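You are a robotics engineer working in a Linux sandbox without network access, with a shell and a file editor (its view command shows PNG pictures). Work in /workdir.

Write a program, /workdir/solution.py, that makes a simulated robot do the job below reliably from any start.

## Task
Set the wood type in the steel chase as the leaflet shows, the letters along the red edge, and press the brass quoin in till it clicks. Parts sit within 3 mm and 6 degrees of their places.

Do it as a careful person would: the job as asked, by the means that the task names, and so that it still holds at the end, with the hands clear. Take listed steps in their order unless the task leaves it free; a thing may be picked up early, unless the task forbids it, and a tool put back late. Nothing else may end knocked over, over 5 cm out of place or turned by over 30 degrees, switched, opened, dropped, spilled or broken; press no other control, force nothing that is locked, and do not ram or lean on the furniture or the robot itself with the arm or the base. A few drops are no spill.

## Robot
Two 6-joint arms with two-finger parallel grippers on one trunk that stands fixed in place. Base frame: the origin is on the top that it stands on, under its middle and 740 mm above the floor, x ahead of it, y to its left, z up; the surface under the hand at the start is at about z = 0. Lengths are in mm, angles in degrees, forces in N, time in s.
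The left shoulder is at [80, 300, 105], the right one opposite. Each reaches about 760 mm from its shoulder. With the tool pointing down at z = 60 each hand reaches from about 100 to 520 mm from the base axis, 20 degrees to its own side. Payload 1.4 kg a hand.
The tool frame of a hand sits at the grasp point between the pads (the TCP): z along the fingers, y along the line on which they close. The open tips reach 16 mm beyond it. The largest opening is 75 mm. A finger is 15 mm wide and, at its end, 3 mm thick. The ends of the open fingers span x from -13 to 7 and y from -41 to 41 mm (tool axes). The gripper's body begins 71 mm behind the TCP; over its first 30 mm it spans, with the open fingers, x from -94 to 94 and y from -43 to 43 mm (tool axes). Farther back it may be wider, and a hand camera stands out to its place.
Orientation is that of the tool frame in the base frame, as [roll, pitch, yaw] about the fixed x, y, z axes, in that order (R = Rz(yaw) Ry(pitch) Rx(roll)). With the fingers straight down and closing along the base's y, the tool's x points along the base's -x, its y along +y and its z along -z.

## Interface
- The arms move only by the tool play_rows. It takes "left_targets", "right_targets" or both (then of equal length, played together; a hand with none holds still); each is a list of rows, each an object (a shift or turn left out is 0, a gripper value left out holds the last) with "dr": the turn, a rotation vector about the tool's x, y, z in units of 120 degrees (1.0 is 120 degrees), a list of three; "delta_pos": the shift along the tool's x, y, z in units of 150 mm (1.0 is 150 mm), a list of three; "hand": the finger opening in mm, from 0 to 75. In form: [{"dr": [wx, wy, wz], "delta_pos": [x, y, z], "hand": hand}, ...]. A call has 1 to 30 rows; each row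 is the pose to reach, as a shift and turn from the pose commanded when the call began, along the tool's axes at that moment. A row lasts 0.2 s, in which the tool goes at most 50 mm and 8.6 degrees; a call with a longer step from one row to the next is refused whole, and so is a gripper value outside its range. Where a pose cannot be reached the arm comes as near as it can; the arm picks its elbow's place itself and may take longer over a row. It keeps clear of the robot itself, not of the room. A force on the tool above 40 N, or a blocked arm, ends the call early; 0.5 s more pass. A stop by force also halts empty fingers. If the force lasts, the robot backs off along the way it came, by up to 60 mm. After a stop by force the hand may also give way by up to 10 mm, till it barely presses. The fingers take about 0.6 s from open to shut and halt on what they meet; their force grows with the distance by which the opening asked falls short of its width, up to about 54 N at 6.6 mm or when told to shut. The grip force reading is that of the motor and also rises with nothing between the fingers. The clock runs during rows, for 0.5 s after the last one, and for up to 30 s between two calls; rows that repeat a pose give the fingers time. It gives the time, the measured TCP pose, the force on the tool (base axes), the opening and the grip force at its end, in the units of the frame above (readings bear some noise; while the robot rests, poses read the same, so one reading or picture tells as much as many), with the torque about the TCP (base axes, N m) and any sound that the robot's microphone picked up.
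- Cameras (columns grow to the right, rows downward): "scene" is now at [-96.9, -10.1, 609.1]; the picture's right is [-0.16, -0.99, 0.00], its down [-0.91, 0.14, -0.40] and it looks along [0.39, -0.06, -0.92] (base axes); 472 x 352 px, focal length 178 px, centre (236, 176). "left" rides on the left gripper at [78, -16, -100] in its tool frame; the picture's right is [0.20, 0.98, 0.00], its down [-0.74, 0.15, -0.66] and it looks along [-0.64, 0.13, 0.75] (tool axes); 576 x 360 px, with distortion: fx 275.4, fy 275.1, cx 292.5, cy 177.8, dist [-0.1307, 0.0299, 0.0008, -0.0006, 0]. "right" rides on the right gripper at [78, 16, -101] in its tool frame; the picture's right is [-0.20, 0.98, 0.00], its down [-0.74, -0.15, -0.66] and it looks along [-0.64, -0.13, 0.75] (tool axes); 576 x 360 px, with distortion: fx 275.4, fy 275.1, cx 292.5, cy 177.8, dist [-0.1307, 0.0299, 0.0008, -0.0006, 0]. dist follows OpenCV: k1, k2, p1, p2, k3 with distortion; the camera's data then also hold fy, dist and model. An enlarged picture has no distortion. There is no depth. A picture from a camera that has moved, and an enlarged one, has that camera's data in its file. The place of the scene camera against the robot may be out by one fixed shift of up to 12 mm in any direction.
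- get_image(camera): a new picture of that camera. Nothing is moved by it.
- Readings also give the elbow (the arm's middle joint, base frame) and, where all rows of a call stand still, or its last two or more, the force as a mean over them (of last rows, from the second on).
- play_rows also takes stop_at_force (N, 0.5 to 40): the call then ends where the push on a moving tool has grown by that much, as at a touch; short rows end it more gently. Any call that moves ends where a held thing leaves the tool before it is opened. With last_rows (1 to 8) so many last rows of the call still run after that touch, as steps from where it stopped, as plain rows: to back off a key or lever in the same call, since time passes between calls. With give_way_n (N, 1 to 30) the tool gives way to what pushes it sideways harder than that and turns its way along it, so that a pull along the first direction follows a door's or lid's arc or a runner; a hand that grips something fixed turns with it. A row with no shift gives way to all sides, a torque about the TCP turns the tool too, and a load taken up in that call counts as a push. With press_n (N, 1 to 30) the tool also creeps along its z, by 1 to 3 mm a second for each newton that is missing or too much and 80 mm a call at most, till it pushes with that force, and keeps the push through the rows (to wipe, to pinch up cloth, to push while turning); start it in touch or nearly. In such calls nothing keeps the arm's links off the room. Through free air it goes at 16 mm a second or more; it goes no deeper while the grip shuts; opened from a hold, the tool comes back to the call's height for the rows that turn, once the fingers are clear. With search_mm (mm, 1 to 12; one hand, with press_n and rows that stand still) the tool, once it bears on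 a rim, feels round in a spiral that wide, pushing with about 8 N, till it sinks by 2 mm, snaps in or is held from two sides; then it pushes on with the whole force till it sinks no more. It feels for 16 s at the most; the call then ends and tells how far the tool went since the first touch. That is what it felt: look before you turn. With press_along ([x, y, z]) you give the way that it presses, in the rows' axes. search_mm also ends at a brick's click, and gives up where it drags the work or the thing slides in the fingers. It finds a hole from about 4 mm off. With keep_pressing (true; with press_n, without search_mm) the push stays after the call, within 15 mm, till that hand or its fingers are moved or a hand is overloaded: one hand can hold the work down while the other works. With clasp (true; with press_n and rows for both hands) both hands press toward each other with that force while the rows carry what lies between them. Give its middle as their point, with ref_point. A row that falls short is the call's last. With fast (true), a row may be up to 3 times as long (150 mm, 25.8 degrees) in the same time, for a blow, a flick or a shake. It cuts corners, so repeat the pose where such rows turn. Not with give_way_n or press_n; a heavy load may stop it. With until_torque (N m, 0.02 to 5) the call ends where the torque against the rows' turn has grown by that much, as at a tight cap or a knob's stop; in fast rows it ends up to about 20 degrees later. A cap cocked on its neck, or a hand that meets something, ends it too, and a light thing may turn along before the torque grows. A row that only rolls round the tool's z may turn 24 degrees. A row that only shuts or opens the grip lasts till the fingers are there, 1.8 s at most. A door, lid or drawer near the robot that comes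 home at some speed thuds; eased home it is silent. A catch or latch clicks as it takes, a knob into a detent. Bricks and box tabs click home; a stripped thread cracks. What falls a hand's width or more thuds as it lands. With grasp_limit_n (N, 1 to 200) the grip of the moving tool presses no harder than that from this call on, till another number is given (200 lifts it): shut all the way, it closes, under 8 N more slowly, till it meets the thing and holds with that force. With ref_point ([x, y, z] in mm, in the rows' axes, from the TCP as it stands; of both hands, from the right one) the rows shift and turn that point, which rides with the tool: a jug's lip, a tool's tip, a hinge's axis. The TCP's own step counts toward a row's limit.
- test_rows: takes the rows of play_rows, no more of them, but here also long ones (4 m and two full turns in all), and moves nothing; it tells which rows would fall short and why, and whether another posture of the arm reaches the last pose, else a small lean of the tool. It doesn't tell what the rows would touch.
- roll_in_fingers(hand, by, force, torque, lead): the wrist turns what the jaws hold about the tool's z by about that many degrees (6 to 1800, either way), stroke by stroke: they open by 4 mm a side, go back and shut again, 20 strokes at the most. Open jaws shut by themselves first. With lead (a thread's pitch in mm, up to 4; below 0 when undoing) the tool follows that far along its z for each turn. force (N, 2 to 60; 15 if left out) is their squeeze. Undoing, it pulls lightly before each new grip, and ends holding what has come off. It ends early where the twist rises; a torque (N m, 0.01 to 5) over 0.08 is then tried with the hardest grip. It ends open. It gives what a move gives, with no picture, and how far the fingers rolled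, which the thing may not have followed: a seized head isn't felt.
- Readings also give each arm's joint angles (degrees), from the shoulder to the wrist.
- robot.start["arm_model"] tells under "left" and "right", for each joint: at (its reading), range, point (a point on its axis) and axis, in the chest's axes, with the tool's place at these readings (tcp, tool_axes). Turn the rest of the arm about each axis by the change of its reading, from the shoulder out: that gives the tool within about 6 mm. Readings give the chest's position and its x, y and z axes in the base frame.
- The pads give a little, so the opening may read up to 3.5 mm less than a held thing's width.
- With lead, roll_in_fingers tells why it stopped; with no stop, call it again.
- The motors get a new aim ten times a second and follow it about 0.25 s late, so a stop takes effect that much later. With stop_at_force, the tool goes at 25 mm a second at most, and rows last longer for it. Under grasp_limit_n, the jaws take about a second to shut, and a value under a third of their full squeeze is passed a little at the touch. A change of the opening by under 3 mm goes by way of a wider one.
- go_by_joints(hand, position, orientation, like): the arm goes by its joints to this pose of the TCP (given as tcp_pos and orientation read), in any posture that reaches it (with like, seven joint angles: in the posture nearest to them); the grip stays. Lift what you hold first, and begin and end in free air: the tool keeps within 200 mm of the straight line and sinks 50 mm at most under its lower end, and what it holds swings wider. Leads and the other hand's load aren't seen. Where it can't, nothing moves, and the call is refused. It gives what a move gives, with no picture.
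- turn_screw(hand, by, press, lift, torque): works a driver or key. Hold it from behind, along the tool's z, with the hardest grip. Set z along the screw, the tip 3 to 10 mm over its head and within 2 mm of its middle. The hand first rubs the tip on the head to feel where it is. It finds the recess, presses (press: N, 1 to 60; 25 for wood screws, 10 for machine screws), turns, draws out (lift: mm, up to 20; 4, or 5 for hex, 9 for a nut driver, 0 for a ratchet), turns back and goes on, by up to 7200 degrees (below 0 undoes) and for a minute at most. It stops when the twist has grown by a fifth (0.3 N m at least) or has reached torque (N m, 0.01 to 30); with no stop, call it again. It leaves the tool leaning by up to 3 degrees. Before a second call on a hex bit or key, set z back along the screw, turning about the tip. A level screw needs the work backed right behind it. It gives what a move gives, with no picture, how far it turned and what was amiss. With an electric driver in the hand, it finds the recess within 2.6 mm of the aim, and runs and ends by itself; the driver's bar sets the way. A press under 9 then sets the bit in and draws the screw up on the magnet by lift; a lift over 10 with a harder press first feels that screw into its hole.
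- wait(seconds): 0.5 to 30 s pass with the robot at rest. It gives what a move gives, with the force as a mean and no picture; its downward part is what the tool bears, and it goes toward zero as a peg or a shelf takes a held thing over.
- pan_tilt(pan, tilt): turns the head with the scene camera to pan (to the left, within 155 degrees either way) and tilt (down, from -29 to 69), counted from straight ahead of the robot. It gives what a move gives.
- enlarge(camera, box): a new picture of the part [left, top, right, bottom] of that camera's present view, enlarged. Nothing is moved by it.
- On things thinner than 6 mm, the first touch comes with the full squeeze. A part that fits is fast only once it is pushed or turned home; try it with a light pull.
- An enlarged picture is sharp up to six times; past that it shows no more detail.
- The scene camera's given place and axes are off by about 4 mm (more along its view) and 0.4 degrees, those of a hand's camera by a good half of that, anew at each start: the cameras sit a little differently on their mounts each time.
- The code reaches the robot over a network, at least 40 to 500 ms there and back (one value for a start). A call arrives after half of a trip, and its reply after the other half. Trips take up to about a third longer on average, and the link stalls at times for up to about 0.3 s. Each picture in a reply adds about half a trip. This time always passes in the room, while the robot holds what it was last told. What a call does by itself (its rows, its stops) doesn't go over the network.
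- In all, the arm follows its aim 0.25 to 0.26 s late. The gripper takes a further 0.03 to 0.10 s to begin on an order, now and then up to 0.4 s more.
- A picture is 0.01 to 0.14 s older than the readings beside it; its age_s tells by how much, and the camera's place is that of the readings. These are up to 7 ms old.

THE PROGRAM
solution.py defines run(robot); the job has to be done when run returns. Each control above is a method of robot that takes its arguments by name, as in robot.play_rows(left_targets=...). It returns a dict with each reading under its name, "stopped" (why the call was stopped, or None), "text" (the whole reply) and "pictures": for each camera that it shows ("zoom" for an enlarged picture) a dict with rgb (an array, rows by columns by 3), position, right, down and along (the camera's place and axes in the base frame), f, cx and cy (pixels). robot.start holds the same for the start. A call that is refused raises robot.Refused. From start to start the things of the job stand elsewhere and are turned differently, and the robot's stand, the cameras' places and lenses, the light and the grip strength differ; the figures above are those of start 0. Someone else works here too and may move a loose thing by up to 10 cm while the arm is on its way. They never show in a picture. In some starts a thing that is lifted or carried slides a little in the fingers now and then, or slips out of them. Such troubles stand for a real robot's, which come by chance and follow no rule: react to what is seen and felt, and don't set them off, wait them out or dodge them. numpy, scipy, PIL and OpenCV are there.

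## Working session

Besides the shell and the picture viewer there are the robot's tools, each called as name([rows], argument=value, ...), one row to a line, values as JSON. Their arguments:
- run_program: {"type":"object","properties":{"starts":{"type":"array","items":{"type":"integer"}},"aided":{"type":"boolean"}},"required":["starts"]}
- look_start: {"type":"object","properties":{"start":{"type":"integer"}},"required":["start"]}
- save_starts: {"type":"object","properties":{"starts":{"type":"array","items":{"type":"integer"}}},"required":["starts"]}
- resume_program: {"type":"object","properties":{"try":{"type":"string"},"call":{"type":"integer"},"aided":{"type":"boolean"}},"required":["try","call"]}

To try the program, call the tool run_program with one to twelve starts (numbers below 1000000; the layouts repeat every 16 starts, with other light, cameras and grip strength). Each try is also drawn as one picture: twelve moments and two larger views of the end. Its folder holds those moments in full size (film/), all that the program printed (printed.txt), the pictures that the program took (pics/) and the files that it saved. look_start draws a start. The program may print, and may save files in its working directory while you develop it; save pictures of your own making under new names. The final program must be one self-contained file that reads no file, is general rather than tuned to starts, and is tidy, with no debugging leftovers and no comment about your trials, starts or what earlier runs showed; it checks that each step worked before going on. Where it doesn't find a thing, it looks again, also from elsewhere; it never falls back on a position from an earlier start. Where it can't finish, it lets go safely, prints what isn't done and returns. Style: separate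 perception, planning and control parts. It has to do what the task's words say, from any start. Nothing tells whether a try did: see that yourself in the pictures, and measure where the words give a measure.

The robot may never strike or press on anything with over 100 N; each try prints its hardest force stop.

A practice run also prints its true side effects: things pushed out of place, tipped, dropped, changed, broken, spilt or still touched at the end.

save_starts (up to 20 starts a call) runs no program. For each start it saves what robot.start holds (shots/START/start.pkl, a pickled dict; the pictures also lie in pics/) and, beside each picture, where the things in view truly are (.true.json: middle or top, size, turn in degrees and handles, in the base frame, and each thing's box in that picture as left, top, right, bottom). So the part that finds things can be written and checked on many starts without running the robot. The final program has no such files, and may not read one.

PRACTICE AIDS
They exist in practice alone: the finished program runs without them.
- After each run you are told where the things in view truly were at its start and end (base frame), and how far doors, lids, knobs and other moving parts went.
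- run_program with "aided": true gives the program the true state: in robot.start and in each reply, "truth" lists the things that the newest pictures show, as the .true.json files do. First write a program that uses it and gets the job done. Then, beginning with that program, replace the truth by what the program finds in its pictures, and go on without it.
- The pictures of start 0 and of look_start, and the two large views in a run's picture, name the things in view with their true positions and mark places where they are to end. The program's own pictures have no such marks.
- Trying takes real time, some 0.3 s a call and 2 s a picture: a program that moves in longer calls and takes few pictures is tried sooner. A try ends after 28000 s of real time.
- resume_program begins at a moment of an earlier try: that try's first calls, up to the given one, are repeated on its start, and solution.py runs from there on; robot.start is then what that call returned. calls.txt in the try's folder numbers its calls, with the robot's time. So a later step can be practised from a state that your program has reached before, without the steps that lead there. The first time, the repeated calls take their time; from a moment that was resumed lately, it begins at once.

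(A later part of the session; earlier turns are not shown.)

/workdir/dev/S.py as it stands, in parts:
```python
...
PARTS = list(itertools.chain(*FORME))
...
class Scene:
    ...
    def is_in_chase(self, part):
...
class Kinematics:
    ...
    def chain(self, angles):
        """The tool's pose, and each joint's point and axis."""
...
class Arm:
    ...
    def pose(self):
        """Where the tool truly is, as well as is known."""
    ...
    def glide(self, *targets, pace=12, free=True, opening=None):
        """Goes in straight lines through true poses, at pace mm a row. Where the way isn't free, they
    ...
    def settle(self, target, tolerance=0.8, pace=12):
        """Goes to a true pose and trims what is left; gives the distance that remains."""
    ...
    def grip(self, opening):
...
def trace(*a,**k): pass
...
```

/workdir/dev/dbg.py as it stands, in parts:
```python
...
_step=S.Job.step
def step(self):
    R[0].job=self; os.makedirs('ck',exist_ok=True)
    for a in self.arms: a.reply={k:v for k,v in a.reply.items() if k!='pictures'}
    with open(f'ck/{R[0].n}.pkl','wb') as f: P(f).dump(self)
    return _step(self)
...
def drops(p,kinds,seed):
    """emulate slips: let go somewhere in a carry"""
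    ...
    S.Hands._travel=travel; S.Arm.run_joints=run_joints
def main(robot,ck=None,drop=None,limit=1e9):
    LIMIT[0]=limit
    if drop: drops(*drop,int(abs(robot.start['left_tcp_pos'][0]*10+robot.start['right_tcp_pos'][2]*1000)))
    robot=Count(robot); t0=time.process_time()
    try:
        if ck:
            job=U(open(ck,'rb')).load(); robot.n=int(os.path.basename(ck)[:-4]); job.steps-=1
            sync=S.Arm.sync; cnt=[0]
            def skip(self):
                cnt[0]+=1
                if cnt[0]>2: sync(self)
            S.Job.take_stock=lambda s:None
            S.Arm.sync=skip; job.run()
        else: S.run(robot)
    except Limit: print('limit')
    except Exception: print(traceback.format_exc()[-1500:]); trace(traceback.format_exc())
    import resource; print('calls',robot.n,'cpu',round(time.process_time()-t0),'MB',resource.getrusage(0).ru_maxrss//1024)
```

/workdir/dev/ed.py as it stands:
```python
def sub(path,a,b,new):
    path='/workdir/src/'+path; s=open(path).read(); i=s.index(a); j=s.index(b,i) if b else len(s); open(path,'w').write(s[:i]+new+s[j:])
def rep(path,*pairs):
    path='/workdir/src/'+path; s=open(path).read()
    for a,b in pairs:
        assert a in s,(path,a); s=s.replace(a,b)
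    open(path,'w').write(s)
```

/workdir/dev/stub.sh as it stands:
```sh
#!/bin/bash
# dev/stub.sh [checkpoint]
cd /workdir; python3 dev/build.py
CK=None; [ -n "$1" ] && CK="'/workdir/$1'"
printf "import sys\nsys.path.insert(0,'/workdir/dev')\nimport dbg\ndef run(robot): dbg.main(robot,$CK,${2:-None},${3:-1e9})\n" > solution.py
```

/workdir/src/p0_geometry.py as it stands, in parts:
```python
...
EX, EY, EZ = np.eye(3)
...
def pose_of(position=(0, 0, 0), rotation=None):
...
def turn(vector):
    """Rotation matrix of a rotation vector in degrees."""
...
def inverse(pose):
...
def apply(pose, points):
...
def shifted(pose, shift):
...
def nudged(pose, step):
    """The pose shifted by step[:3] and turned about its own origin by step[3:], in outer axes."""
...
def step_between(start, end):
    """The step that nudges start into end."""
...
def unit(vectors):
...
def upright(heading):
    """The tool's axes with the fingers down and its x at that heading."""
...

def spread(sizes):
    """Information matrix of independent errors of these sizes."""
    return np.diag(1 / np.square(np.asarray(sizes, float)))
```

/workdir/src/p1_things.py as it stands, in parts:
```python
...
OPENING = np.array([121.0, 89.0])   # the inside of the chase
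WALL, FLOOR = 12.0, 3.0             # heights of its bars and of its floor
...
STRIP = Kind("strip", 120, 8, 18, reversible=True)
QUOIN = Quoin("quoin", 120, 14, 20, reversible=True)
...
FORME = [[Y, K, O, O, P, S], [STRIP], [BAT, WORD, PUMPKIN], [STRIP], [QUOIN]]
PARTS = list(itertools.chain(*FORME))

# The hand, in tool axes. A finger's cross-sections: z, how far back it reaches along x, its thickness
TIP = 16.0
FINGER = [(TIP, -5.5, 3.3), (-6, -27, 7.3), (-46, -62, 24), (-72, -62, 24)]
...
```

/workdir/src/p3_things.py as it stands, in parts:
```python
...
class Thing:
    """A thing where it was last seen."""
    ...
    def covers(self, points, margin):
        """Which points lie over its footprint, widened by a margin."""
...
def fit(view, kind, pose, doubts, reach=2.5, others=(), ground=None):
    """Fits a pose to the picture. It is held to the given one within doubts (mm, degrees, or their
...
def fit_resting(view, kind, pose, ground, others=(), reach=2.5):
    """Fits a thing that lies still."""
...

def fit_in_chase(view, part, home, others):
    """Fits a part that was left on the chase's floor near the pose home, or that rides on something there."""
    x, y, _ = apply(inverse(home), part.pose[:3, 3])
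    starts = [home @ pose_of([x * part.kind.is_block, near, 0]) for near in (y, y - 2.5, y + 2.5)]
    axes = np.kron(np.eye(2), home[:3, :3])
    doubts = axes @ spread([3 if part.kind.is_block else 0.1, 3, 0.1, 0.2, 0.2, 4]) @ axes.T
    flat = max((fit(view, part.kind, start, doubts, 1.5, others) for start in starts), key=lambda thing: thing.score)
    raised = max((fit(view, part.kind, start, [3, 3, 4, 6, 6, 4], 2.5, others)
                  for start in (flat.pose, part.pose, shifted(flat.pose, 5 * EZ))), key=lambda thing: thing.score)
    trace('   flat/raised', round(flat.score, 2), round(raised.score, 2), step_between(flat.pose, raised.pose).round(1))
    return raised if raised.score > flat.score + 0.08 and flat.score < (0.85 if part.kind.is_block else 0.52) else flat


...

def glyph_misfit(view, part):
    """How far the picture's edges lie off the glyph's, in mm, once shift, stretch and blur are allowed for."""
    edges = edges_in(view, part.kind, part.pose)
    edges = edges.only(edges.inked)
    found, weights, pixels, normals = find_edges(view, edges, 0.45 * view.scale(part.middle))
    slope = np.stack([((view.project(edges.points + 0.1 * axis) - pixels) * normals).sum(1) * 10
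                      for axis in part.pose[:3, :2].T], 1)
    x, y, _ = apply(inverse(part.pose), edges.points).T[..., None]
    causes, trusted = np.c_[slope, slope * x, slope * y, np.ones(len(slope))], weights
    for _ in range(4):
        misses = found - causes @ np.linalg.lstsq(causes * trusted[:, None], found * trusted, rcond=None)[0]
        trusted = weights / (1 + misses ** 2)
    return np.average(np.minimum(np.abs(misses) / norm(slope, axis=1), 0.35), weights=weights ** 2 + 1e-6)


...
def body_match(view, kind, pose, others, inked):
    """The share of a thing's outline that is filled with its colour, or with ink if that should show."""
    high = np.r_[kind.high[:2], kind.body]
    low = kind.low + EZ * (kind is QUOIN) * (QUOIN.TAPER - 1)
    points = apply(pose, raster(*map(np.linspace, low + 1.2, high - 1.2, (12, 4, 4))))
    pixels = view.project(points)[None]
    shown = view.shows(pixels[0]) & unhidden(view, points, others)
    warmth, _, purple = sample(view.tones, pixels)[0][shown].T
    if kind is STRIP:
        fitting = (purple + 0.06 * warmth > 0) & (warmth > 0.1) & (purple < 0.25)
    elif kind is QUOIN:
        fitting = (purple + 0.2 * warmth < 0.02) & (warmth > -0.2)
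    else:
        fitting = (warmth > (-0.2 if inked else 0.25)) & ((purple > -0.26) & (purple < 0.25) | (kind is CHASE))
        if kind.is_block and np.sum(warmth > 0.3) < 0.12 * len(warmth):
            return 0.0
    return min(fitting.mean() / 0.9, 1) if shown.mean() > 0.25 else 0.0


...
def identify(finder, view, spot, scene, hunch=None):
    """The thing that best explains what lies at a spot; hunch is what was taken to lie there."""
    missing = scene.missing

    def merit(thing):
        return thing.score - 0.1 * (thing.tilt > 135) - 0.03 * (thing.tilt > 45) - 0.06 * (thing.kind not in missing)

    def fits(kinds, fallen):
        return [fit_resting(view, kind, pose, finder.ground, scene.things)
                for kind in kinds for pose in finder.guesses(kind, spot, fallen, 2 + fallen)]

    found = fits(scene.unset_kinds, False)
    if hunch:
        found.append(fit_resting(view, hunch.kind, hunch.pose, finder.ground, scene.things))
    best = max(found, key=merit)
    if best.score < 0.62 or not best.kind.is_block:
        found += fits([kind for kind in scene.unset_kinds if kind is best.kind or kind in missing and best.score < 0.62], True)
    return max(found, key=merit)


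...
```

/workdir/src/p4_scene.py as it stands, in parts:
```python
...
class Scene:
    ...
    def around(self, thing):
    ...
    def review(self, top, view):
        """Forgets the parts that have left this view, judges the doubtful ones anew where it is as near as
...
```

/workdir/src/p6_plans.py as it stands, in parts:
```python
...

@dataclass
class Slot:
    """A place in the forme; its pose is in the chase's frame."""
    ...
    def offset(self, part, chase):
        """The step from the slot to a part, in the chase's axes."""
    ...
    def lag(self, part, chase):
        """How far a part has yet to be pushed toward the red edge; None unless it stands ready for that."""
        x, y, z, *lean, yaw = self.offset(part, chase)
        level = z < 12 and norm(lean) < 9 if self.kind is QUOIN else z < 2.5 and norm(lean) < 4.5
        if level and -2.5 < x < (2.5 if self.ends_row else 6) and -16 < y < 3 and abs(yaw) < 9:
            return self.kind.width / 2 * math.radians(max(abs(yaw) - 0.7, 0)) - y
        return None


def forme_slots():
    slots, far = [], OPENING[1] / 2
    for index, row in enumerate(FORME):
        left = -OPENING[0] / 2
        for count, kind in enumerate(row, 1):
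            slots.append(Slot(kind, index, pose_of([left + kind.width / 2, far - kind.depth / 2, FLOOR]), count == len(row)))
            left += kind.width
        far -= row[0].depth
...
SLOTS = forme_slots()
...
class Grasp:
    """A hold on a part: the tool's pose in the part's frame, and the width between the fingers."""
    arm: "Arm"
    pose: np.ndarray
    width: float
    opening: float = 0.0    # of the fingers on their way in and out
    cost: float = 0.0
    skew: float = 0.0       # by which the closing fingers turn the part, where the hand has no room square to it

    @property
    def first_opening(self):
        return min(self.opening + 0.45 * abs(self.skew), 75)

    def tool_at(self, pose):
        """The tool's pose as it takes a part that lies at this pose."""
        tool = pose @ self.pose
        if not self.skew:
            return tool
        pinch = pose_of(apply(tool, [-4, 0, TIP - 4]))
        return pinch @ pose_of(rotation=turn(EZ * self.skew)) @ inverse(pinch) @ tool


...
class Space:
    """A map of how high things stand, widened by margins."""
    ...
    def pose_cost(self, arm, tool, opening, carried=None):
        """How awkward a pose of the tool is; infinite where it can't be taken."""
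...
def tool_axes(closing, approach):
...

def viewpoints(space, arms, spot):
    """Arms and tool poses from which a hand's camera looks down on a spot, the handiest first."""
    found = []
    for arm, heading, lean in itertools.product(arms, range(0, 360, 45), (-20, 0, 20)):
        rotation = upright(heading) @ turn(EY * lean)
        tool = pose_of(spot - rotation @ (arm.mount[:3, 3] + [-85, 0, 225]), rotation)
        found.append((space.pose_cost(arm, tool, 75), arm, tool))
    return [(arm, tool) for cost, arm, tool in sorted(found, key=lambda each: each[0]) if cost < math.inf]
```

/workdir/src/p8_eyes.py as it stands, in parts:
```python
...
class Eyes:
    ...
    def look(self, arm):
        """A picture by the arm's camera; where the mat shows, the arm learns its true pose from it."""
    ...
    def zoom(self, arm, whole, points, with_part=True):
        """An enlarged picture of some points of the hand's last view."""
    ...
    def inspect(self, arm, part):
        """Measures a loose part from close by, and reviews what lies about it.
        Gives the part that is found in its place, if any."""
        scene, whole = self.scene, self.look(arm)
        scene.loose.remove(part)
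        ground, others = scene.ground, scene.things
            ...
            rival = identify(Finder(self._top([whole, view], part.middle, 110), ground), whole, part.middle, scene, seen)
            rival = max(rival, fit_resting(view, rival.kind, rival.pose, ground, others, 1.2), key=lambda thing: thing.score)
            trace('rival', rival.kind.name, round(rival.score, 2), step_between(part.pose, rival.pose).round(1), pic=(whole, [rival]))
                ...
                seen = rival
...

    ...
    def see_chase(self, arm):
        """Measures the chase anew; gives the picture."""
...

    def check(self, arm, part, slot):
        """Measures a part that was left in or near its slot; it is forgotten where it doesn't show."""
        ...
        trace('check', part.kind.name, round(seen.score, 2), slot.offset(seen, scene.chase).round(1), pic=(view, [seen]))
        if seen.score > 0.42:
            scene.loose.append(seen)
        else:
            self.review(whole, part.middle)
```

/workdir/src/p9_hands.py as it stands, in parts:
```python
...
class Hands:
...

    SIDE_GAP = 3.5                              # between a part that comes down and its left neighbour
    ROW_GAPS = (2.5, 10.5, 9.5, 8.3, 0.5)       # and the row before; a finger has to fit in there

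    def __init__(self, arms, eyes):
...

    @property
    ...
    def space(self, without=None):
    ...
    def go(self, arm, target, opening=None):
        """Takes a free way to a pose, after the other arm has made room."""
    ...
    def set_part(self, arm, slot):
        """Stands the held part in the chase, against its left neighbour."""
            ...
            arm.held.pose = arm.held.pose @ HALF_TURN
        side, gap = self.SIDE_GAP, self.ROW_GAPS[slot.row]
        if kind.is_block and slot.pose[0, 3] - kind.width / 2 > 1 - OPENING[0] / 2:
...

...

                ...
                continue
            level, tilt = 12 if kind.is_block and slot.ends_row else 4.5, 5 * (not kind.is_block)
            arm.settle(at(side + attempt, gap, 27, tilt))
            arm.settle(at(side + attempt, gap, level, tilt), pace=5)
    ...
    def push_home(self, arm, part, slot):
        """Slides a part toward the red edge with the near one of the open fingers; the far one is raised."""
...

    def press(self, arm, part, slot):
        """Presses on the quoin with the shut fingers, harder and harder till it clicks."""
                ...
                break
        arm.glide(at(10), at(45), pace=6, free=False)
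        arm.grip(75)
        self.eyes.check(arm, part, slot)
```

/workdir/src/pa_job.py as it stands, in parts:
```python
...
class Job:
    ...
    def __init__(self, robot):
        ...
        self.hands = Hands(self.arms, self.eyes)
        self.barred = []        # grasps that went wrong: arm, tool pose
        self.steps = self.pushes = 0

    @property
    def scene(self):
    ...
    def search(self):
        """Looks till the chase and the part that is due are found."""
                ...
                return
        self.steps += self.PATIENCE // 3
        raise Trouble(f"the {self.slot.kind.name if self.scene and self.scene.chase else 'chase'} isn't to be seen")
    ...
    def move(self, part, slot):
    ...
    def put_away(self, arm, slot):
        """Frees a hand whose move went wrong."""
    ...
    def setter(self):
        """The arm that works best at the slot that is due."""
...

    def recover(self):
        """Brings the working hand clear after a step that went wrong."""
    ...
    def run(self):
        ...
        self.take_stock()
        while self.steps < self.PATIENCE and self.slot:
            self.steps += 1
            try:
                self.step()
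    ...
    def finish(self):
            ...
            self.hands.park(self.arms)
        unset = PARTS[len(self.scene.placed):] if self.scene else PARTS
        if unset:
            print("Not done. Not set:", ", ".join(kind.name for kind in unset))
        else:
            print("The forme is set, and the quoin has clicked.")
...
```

```bash
cd /workdir; cat > /tmp/e.py <<'EOF'
import sys; sys.path.insert(0,'/workdir/dev')
from ed import *
# --- geometry
rep('p0_geometry.py',('''def spread(sizes):
    """Information matrix of independent errors of these sizes."""
    return np.diag(1 / np.square(np.asarray(sizes, float)))''','''def spread(sizes, frame=None):
    """Information matrix of a step with independent errors of these sizes, along the axes of a frame."""
    axes = np.eye(6) if frame is None else np.kron(np.eye(2), frame[:3, :3])
    return axes @ np.diag(1 / np.square(np.asarray(sizes, float))) @ axes.T'''))
# --- slots move to the things
s=open('/workdir/src/p6_plans.py').read()
i=s.index('@dataclass\nclass Slot:'); j=s.index('@dataclass\nclass Grasp:')
slots=s[i:j]; open('/workdir/src/p6_plans.py','w').write(s[:i]+s[j:])
slots=slots.replace('''        return None


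def forme_slots''','''        return None

    def overhang(self, part, chase):
        """How far a strip that stands in its row lies to the right, where one end rides on a bar; else 0."""
        x, y, z, roll, slope, yaw = self.offset(part, chase)
        in_row = self.kind is STRIP and -16 < y < 3 and 2.5 < z < 8 and max(abs(roll), abs(yaw)) < 9
        return -math.copysign(max(abs(x), 1), slope) if in_row and abs(slope) > 2.5 else 0


def forme_slots''')
rep('p1_things.py',('''PARTS = list(itertools.chain(*FORME))

''','''PARTS = list(itertools.chain(*FORME))


'''+slots.rstrip('\n')+'\n\n'))
# --- fits
sub('p3_things.py','def fit_in_chase','def glyph_misfit','''def best_of(things):
    return max(things, key=lambda thing: thing.score)


def fit_in_chase(view, part, home, others):
    """Fits a part that was left on the chase's floor near the pose home, or a block that rides on something there."""
    kind, (x, y, _) = part.kind, apply(inverse(home), part.pose[:3, 3])
    doubts = spread([3, 3, 0.1, 0.2, 0.2, 4] if kind.is_block else [0.1, 3, 0.1, 0.2, 0.2, 4], home)
    flat = best_of(fit(view, kind, home @ pose_of([x * kind.is_block, y + off, up]), doubts, 1.5, others)
                   for off in (0, -2.5, 2.5) for up in ((0, 2.5, 6) if kind is QUOIN else (0,)))
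    if not kind.is_block or flat.score > 0.85:
        return flat
    raised = best_of(fit(view, kind, start, [3, 3, 4, 6, 6, 4], 2.5, others)
                     for start in (flat.pose, part.pose, shifted(flat.pose, 5 * EZ)))
    trace('   flat/raised', round(flat.score, 2), round(raised.score, 2), step_between(flat.pose, raised.pose).round(1))
    return raised if raised.score > flat.score + 0.08 else flat


def fit_from_the_side(view, kind, home, others):
    """Fits a long part that was pushed home: it stands level, or else one end rides on a bar, it is stuck
    high, or it has tipped over. Seen along its length, these look much alike."""
    lift = WALL - FLOOR
    stances = [pose_of([4 * side, 0, lift / 2], turn(-EY * side * math.degrees(lift / kind.width))) for side in (-1, 1)]
    stances.append(pose_of(7 * EZ) if kind is QUOIN else pose_of([0, kind.depth / 2, kind.depth / 2], turn(EX * 90)))

    def fitted(stance, play):
        start = Thing(kind, home @ stance)
        seen = fit(view, kind, start.pose, spread([play, 1, 0.1, 0.1, 0.1, 1], home), 1.5, others)
        return seen if np.abs((seen.corners - start.corners) @ home[:3, 1]).max() < 3.5 else start

    level, amiss = fitted(np.eye(4), 0.1), best_of(fitted(stance, 3) for stance in stances)
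    trace('   level/amiss', round(level.score, 2), step_between(np.eye(4), inverse(home) @ level.pose).round(1), round(amiss.score, 2), step_between(np.eye(4), inverse(home) @ amiss.pose).round(1))
    return amiss if amiss.score > max(level.score + 0.12, 0.45) else level


def fit_held(view, kind, tool, expected):
    """Fits a part in the fingers. A picture says little of depth, and next to nothing for a long part,
    so the part is taken to be as expected unless it has plainly slid or swung."""
    doubts = spread([4, 0.5, 4, 1, 8, 1], tool)
    seen = fit(view, kind, expected, doubts if kind.is_block else spread([1, 0.5, 0.02, 1, 0.02, 1], tool), 2)
    if not seen.is_sure:
        pinch = tool @ pose_of(EZ * (TIP - 4))
        starts = [shifted(nudged(pinch, np.r_[0, 0, 0, swing * tool[:3, 1]]) @ inverse(pinch) @ expected, -sink * EZ)
                  for swing in (0, -10, 10, -22, 22, -38, 38) for sink in (0, 4, 8)]
        swung = best_of(fit(view, kind, start, doubts, 2) for start in starts)
        trace('   swung', round(seen.score, 2), round(swung.score, 2))
        if swung.score > seen.score + (0 if kind.is_block else 0.2):
            seen = swung
    slide = seen.middle - apply(expected, kind.middle)
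    across = slide @ unit(np.cross(seen.middle - view.eye, tool[:3, 1]))
    swing = step_between(expected, seen.pose)[3:] @ tool[:3, 1]
    trace('fit_held', round(seen.score, 2), (slide @ tool[:3, :3]).round(1), 'across', round(across, 1), 'swing', round(swing, 1))
    return seen if seen.score > 0.4 and (abs(across) > 1.8 or abs(swing) > 3.5) else Thing(kind, expected, seen.score)


''')
rep('p3_things.py',
('''        fitting = (purple + 0.2 * warmth < 0.02) & (warmth > -0.2)
''','''        on_top = points[shown, 2] > points[:, 2].max() - 2
        fitting = (purple + 0.2 * warmth < 0.02) & (warmth > np.where(on_top, 0.25, -0.2))
'''),
('''    best = max(found, key=merit)
    if best.score < 0.62''','''    if scene.due and scene.chase.covers(spot, 0):
        home = scene.chase.pose @ scene.due.pose
        found += [fit_in_chase(view, Thing(scene.due.kind, home @ pose_of(-gap * EY)), home, scene.things) for gap in (0, 8)]
    best = max(found, key=merit)
    if best.score < 0.62'''))
rep('p4_scene.py',('''    @property
    def unset_kinds(self):''','''    @property
    def due(self):
        """The slot that is to be filled next; None when all are."""
        return next(iter(SLOTS[len(self.placed):]), None)

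    @property
    def unset_kinds(self):'''))
rep('p8_eyes.py',('''rival = max(rival, fit_resting(view, rival.kind, rival.pose, ground, others, 1.2), key=lambda thing: thing.score)''','''rival = best_of([rival, fit_resting(view, rival.kind, rival.pose, ground, others, 1.2)])'''))
s=open('/workdir/src/p8_eyes.py').read().rstrip('\n')+'''

    def check_row(self, arm):
        """Measures the last row anew. A part that has left its slot counts as loose again, as do those after it."""
        scene, whole = self.scene, self.see_chase(arm)
        view = self.zoom(arm, whole, scene.chase.corners)
        filled = SLOTS[:len(scene.placed)]
        trace('row', pic=(view, scene.placed))
        for index, (part, slot) in enumerate(zip(scene.placed, filled)):
            if slot.row < filled[-1].row:
                continue
            home, others = scene.chase.pose @ slot.pose, scene.around(part)
            if part.kind.is_block:
                seen = fit_in_chase(view, part, home, others)
            else:
                seen = fit_from_the_side(view, part.kind, home, others)
            trace('   in row', part.kind.name, round(seen.score, 2), slot.offset(seen, scene.chase).round(1))
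            if seen.score < 0.3 or not slot.holds(seen, scene.chase):
                scene.loose += scene.placed[index + 1:]
                del scene.placed[index:]
                self._keep(seen, whole)
                return
'''
s=s.replace('''        if seen.score > 0.42:
            scene.loose.append(seen)
        else:
            self.review(whole, part.middle)
''','''        self._keep(seen, whole)
''').replace('''    def check(self, arm, part, slot):''','''    def _keep(self, seen, whole):
        """Goes by a fit in the chase where it is good enough; else looks for what is there."""
        if seen.score > 0.42:
            self.scene.loose.append(seen)
        else:
            self.review(whole, seen.middle)

    def check(self, arm, part, slot):''')
open('/workdir/src/p8_eyes.py','w').write(s)
rep('p1_things.py',('''    def overhang(self''','''    def holds(self, part, chase):
        """Whether a part is down on the floor, and so near that the rows behind it press it home."""
        lag = self.lag(part, chase)
        return lag is not None and lag < 5 and self.offset(part, chase)[2] < 2.5

    def overhang(self'''))
rep('p6_plans.py',('''def viewpoints(space''','''def side_views(space, arms, chase):
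    """How awkward it is for each arm to look at the rows from the robot's side, and the tool's pose for that."""
    for arm, heading, lean in itertools.product(arms, (0, -15, 15), (15, 5)):
        rotation = chase.pose[:3, :3] @ upright(heading - 90) @ turn(-EY * lean)
        tool = pose_of(chase.middle - rotation @ (arm.mount[:3, 3] + [-85, 0, 215]), rotation)
        yield space.pose_cost(arm, tool, 75) + abs(heading) / 15 + (lean < 10), arm, tool


def viewpoints(space'''))
rep('p9_hands.py',
('''    SIDE_GAP = 3.5                              # between a part that comes down and its left neighbour
    ROW_GAPS = (2.5, 10.5, 9.5, 8.3, 0.5)       # and the row before; a finger has to fit in there
''','''    SIDE_GAPS = (3.5, 6.5, 3.5, 6.5, 6)         # in each row, between a part that comes down and its left neighbour
    ROW_GAPS = (2.5, 10.5, 9.5, 8.3, 0.5)       # and the row before; a finger has to fit in there
'''),
('side, gap = self.SIDE_GAP, self.ROW_GAPS[slot.row]','side, gap = self.SIDE_GAPS[slot.row], self.ROW_GAPS[slot.row]'),
('''            level, tilt = 12 if kind.is_block and slot.ends_row else 4.5, 5 * (not kind.is_block)
''','''            level, tilt = (12 if slot.ends_row else 4.5, 0) if kind.is_block else (3, 5)
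'''),
('''    def press(self, arm''','''    def push_off_bar(self, arm, part, slot):
        """Pushes the end of a strip that rides on a bar inward with the shut fingers, till it drops."""
        overhang = slot.overhang(part, self.scene.chase)
        y = slot.pose[1, 3] + slot.offset(part, self.scene.chase)[1]

        def at(beyond, up):
            x = math.copysign(OPENING[0] / 2 + beyond, overhang)
            return self.scene.chase.pose @ pose_of([x, y, WALL + up + TIP], tool_axes(-EX, -EZ))

        start = abs(overhang) + 16
        self.go(arm, at(start, 32), 0)
        self.eyes.look(arm)
        arm.settle(at(start, 3), pace=6)
        arm.glide(at(3, 3), pace=2, free=False)
        trace('nudged', step_between(at(6, 3), arm.pose).round(1), arm.force)
        arm.glide(at(12, 4), at(12, 40), pace=6, free=False)
        part.pose = self.scene.chase.pose @ shifted(slot.pose, EY * (y - slot.pose[1, 3]))

    def check_row(self):
        """Looks at the last row from the robot's side."""
        views = side_views(Space(self.scene, self.parks), self.arms, self.scene.chase)
        _, arm, tool = min(views, key=lambda view: view[0] - 2 * (view[1] is self.active))
        self.go(arm, tool, 75)
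        self.eyes.check_row(arm)

    def press(self, arm'''))
EOF
python3 /tmp/e.py; grep -n "Slot\b\|SLOTS" src/p1_things.py | head
```

```text
193:class Slot:
230:            slots.append(Slot(kind, index, pose_of([left + kind.width / 2, far - kind.depth / 2, FLOOR]), count == len(row)))
236:SLOTS = forme_slots()
```

```bash
cd /workdir; cat > /tmp/e.py <<'EOF'
import sys; sys.path.insert(0,'/workdir/dev')
from ed import *
rep('p9_hands.py',('''        arm.glide(at(10), at(45), pace=6, free=False)
        arm.grip(75)
        self.eyes.check(arm, part, slot)''','''        arm.glide(at(10), at(45), pace=6, free=False)
        part.pose = self.scene.chase.pose @ slot.pose'''))
rep('pa_job.py',
('''        self.barred = []        # grasps that went wrong: arm, tool pose
        self.steps = self.pushes = 0
''','''        self.barred = []        # grasps that went wrong: arm, tool pose
        self.steps, self.pushes, self.checks = Counter(), Counter(), Counter()      # at each count of set parts
        self.is_check_due = False
'''),
('''    @property
    def slot(self):
        """The slot that is due; None when all are filled."""
        return next(iter(SLOTS[len(self.scene.placed) if self.scene else 0:]), None)
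''','''    @property
    def count(self):
        return len(self.scene.placed) if self.scene else 0

    @property
    def slot(self):
        return self.scene.due if self.scene else SLOTS[0]
'''),
('self.steps += self.PATIENCE // 3','self.steps[self.count] += self.PATIENCE // 3'),
('''            self.pushes = 0
            self.hands.set_part(arm, slot)
''','''            self.pushes[self.count], self.is_check_due = 0, self.count > 0      # if it doesn't go in
            self.hands.set_part(arm, slot)
            self.is_check_due = False
'''))
sub('pa_job.py','    def step(self):','    def recover','''    def check_row(self):
        """Makes sure of the last row; after a few tries it is left as it is."""
        self.checks[self.count] += 1
        if self.checks[self.count] <= 3:
            self.hands.check_row()
        else:
            print(f"The {PARTS[self.count - 1].name} and its row couldn't be made sure of.")
        self.is_check_due = False

    def work_on(self, part, slot):
        """Brings a part one step nearer to its slot, or counts it as set."""
        scene, pushes = self.scene, self.pushes[self.count]
        lag, holds = slot.lag(part, scene.chase), slot.holds(part, scene.chase)
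        trace('step', self.count, part.kind.name, lag and round(lag, 1), pushes)
        if slot.overhang(part, scene.chase):
            self.hands.push_off_bar(self.setter(), part, slot)
        elif lag is None or pushes >= 3 and not holds:
            strays = [other for other in scene.loose if other is not part and scene.is_in_chase(other)]
            self.move(*((strays[-1], None) if strays else (part, slot)))
        elif pushes < 3 and part.kind is QUOIN and not (pushes and holds and self.hands.clicked):
            self.pushes[self.count] += 1
            self.hands.press(self.setter(), part, slot)
        elif pushes < 3 and part.kind is not QUOIN and lag > (2 if slot.row else 3.5):
            self.pushes[self.count] += 1
            self.hands.push_home(self.setter(), part, slot)
        else:
            scene.loose.remove(part)
            scene.placed.append(part)
            self.barred, self.is_check_due = [], slot.ends_row

    def step(self):
        """Does the one thing that is due."""
        holding = [arm for arm in self.arms if arm.held]
        if holding:
            self.put_away(holding[0], self.slot)
        elif self.is_check_due:
            self.check_row()
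        elif not self.candidates:
            self.search()
        else:
            nearest = min(self.candidates, key=lambda part: norm(self.slot.offset(part, self.scene.chase)[:3]))
            self.work_on(nearest, self.slot)

''')
rep('pa_job.py',
('''        while self.steps < self.PATIENCE and self.slot:
            self.steps += 1
''','''        while self.steps[self.count] < self.PATIENCE and (self.slot or self.is_check_due):
            self.steps[self.count] += 1
'''),
('''        unset = PARTS[len(self.scene.placed):] if self.scene else PARTS
        if unset:
            print("Not done. Not set:", ", ".join(kind.name for kind in unset))
        else:''','''        if self.slot:
            print("Not done. Not set:", ", ".join(kind.name for kind in PARTS[self.count:]))
        elif not self.hands.clicked:
            print("Not sure to be done: the quoin was pressed down, but no click was heard.")
        else:'''))
s=open('/workdir/dev/dbg.py').read()
s=s.replace("job.steps-=1","upgrade(job)").replace("def main(","""def upgrade(job):
    from collections import Counter
    if isinstance(job.steps,int): job.steps,job.pushes,job.checks,job.is_check_due=Counter(),Counter({job.count:job.pushes}),Counter(),False
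    job.steps.clear()
def main(""")
open('/workdir/dev/dbg.py','w').write(s)
EOF
python3 /tmp/e.py; dev/stub.sh runs/023_start63/ck/542.pkl None 600
```

```text
(no output)
```

resume_program(try="023_start63", call=542)

```text
start 63: the program ran to its end; ended at 814 s after 46 calls; force stops 0; side effects: none; picture: runs/027_start63/film.png
truly, at the start (base frame, mm): letter y block middle [293.0, -303.0, 18.0], turned 64.0 degrees; letter k block middle [160.0, 166.0, 17.0], turned -41.0 degrees; letter o block middle [267.0, 106.0, 18.0], turned 4.0 degrees; letter o block middle [422.0, 91.0, 18.0], turned 81.0 degrees; letter p block middle [256.0, 380.0, 18.0], turned 132.0 degrees; letter s block middle [419.0, 33.0, 18.0], turned -45.0 degrees; bat block middle [131.0, 12.0, 12.0], turned -128.0 degrees; word block middle [169.0, 285.0, 18.0], turned 174.0 degrees; pumpkin block middle [125.0, -143.0, 12.0], turned -144.0 degrees; spacing strip middle [329.0, 267.0, 15.0], turned 98.0 degrees; spacing strip middle [256.0, -167.0, 15.0], turned 71.0 degrees; spring quoin middle [400.0, 228.0, 16.0], turned -87.0 degrees; type project board middle [315.0, -5.0, 3.0], turned -90.0 degrees; type leaflet middle [592.0, 20.0, 133.0], turned -89.0 degrees; steel chase middle [265.0, -5.0, 12.0], turned -90.0 degrees
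truly, at the end (base frame, mm): letter y block middle [296.0, 44.0, 21.0], turned -90.0 degrees; letter k block middle [296.0, 22.0, 21.0], turned -90.0 degrees; letter o block middle [296.0, 1.0, 21.0], turned -90.0 degrees; letter o block middle [296.0, -19.0, 21.0], turned 90.0 degrees; letter p block middle [296.0, -38.0, 21.0], turned -90.0 degrees; letter s block middle [296.0, -57.0, 21.0], turned -90.0 degrees; bat block middle [259.0, 38.0, 21.0], turned -90.0 degrees; word block middle [259.0, -7.0, 21.0], turned -90.0 degrees; pumpkin block middle [259.0, -49.0, 21.0], turned -90.0 degrees; spacing strip middle [240.0, 0.0, 23.0], turned 90.0 degrees; spacing strip middle [278.0, -5.0, 18.0], turned 90.0 degrees; spring quoin middle [228.0, -5.0, 19.0], turned -90.0 degrees; steel chase middle [265.0, -5.0, 12.0], turned -90.0 degrees; type project board middle [315.0, -5.0, 3.0], turned -90.0 degrees
The forme is set, and the quoin has clicked.
calls 588 cpu 2 MB 156
```

```bash
cd /workdir; grep -v settle runs/027_start63/trace.txt | cut -c1-200
```

```text
[542] step 11 quoin None 0 
[542] == move quoin [406. 230.  16.] left set 1.7 lean 0 0.0 
[545] look left (array([-0.1, -0.2,  0. ]), True) 
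[546] inspect quoin 0.52 [ 0.8  0.6 -0.   0.  -0.  -0.1] #1
[546] rival quoin 0.72 [ 1.3 -2.5 -0.   0.  -0.   0.1] #2
[555] gripped 12.9 14 52.2 
[559] look left (array([-0.3, -0.2, -0.5]), True) 
[559] chase 0.74 [ 0.14 -0.61 -0.   -0.    0.   -0.06] #3
[560] fit_held 0.69 [-0.8 -0.4  0. ] across 0.6 swing -0.0 
[560] held quoin 0.69 12.9 #4
[567] down [ 2.8 -0.2  5.4  0.6 -1.4 -0. ] [-0.7 -1.5  5.9] 
[571] look left (array([0.3, 0.1, 0. ]), True) 
[571] chase 0.72 [-0.05  0.05 -0.    0.    0.    0.06] #5
[572] check quoin 0.65 [ 0.   0.1  2.5 -0.   0.1 -0.5] #6
[572] step 11 quoin -0.1 0 
[580] press 0 [-0.4 -0.3  0.3 -0.2 -0.   0. ] [ 0.4 -0.9  1.9] 
[581] SOUND heard: snap 
[581] press 8 [-0.   0.  -1.  -0.2 -0.   0.1] [ 0.4 -0.5  7.8] 
[582] step 11 quoin -0.0 1 
[585] look left (array([-0.1,  0. , -0. ]), True) 
[585] chase 0.48 [ 0.19  0.09  0.   -0.   -0.    0.05] #7
[586] row #8
[586]    level/amiss 0.45 [ 0.  -0.  -0.  -0.  -0.  -0.1] 0.48 [-4.  -1.5  4.5  0.   4.3 -0.2] 
[586]    in row quoin 0.45 [ 0.  -0.  -0.  -0.  -0.  -0.1] 
```

```bash
cd /workdir && wc -l src/* && ls runs | tail -20
```

```text
    13 src/head.py
   100 src/p0_geometry.py
   250 src/p1_things.py
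   313 src/p2_view.py
   484 src/p3_things.py
   101 src/p4_scene.py
   115 src/p5_kinematics.py
   383 src/p6_plans.py
   237 src/p7_arm.py
   198 src/p8_eyes.py
   262 src/p9_hands.py
   218 src/pa_job.py
  2674 total
021_start43
021_start44
021_start45
021_start46
021_start47
021_start49
021_start52
021_start54
022_start3
022_start5
023_start48
023_start55
023_start57
023_start61
023_start63
023_start70
024_start57
025_start57
026_start70
027_start63
```

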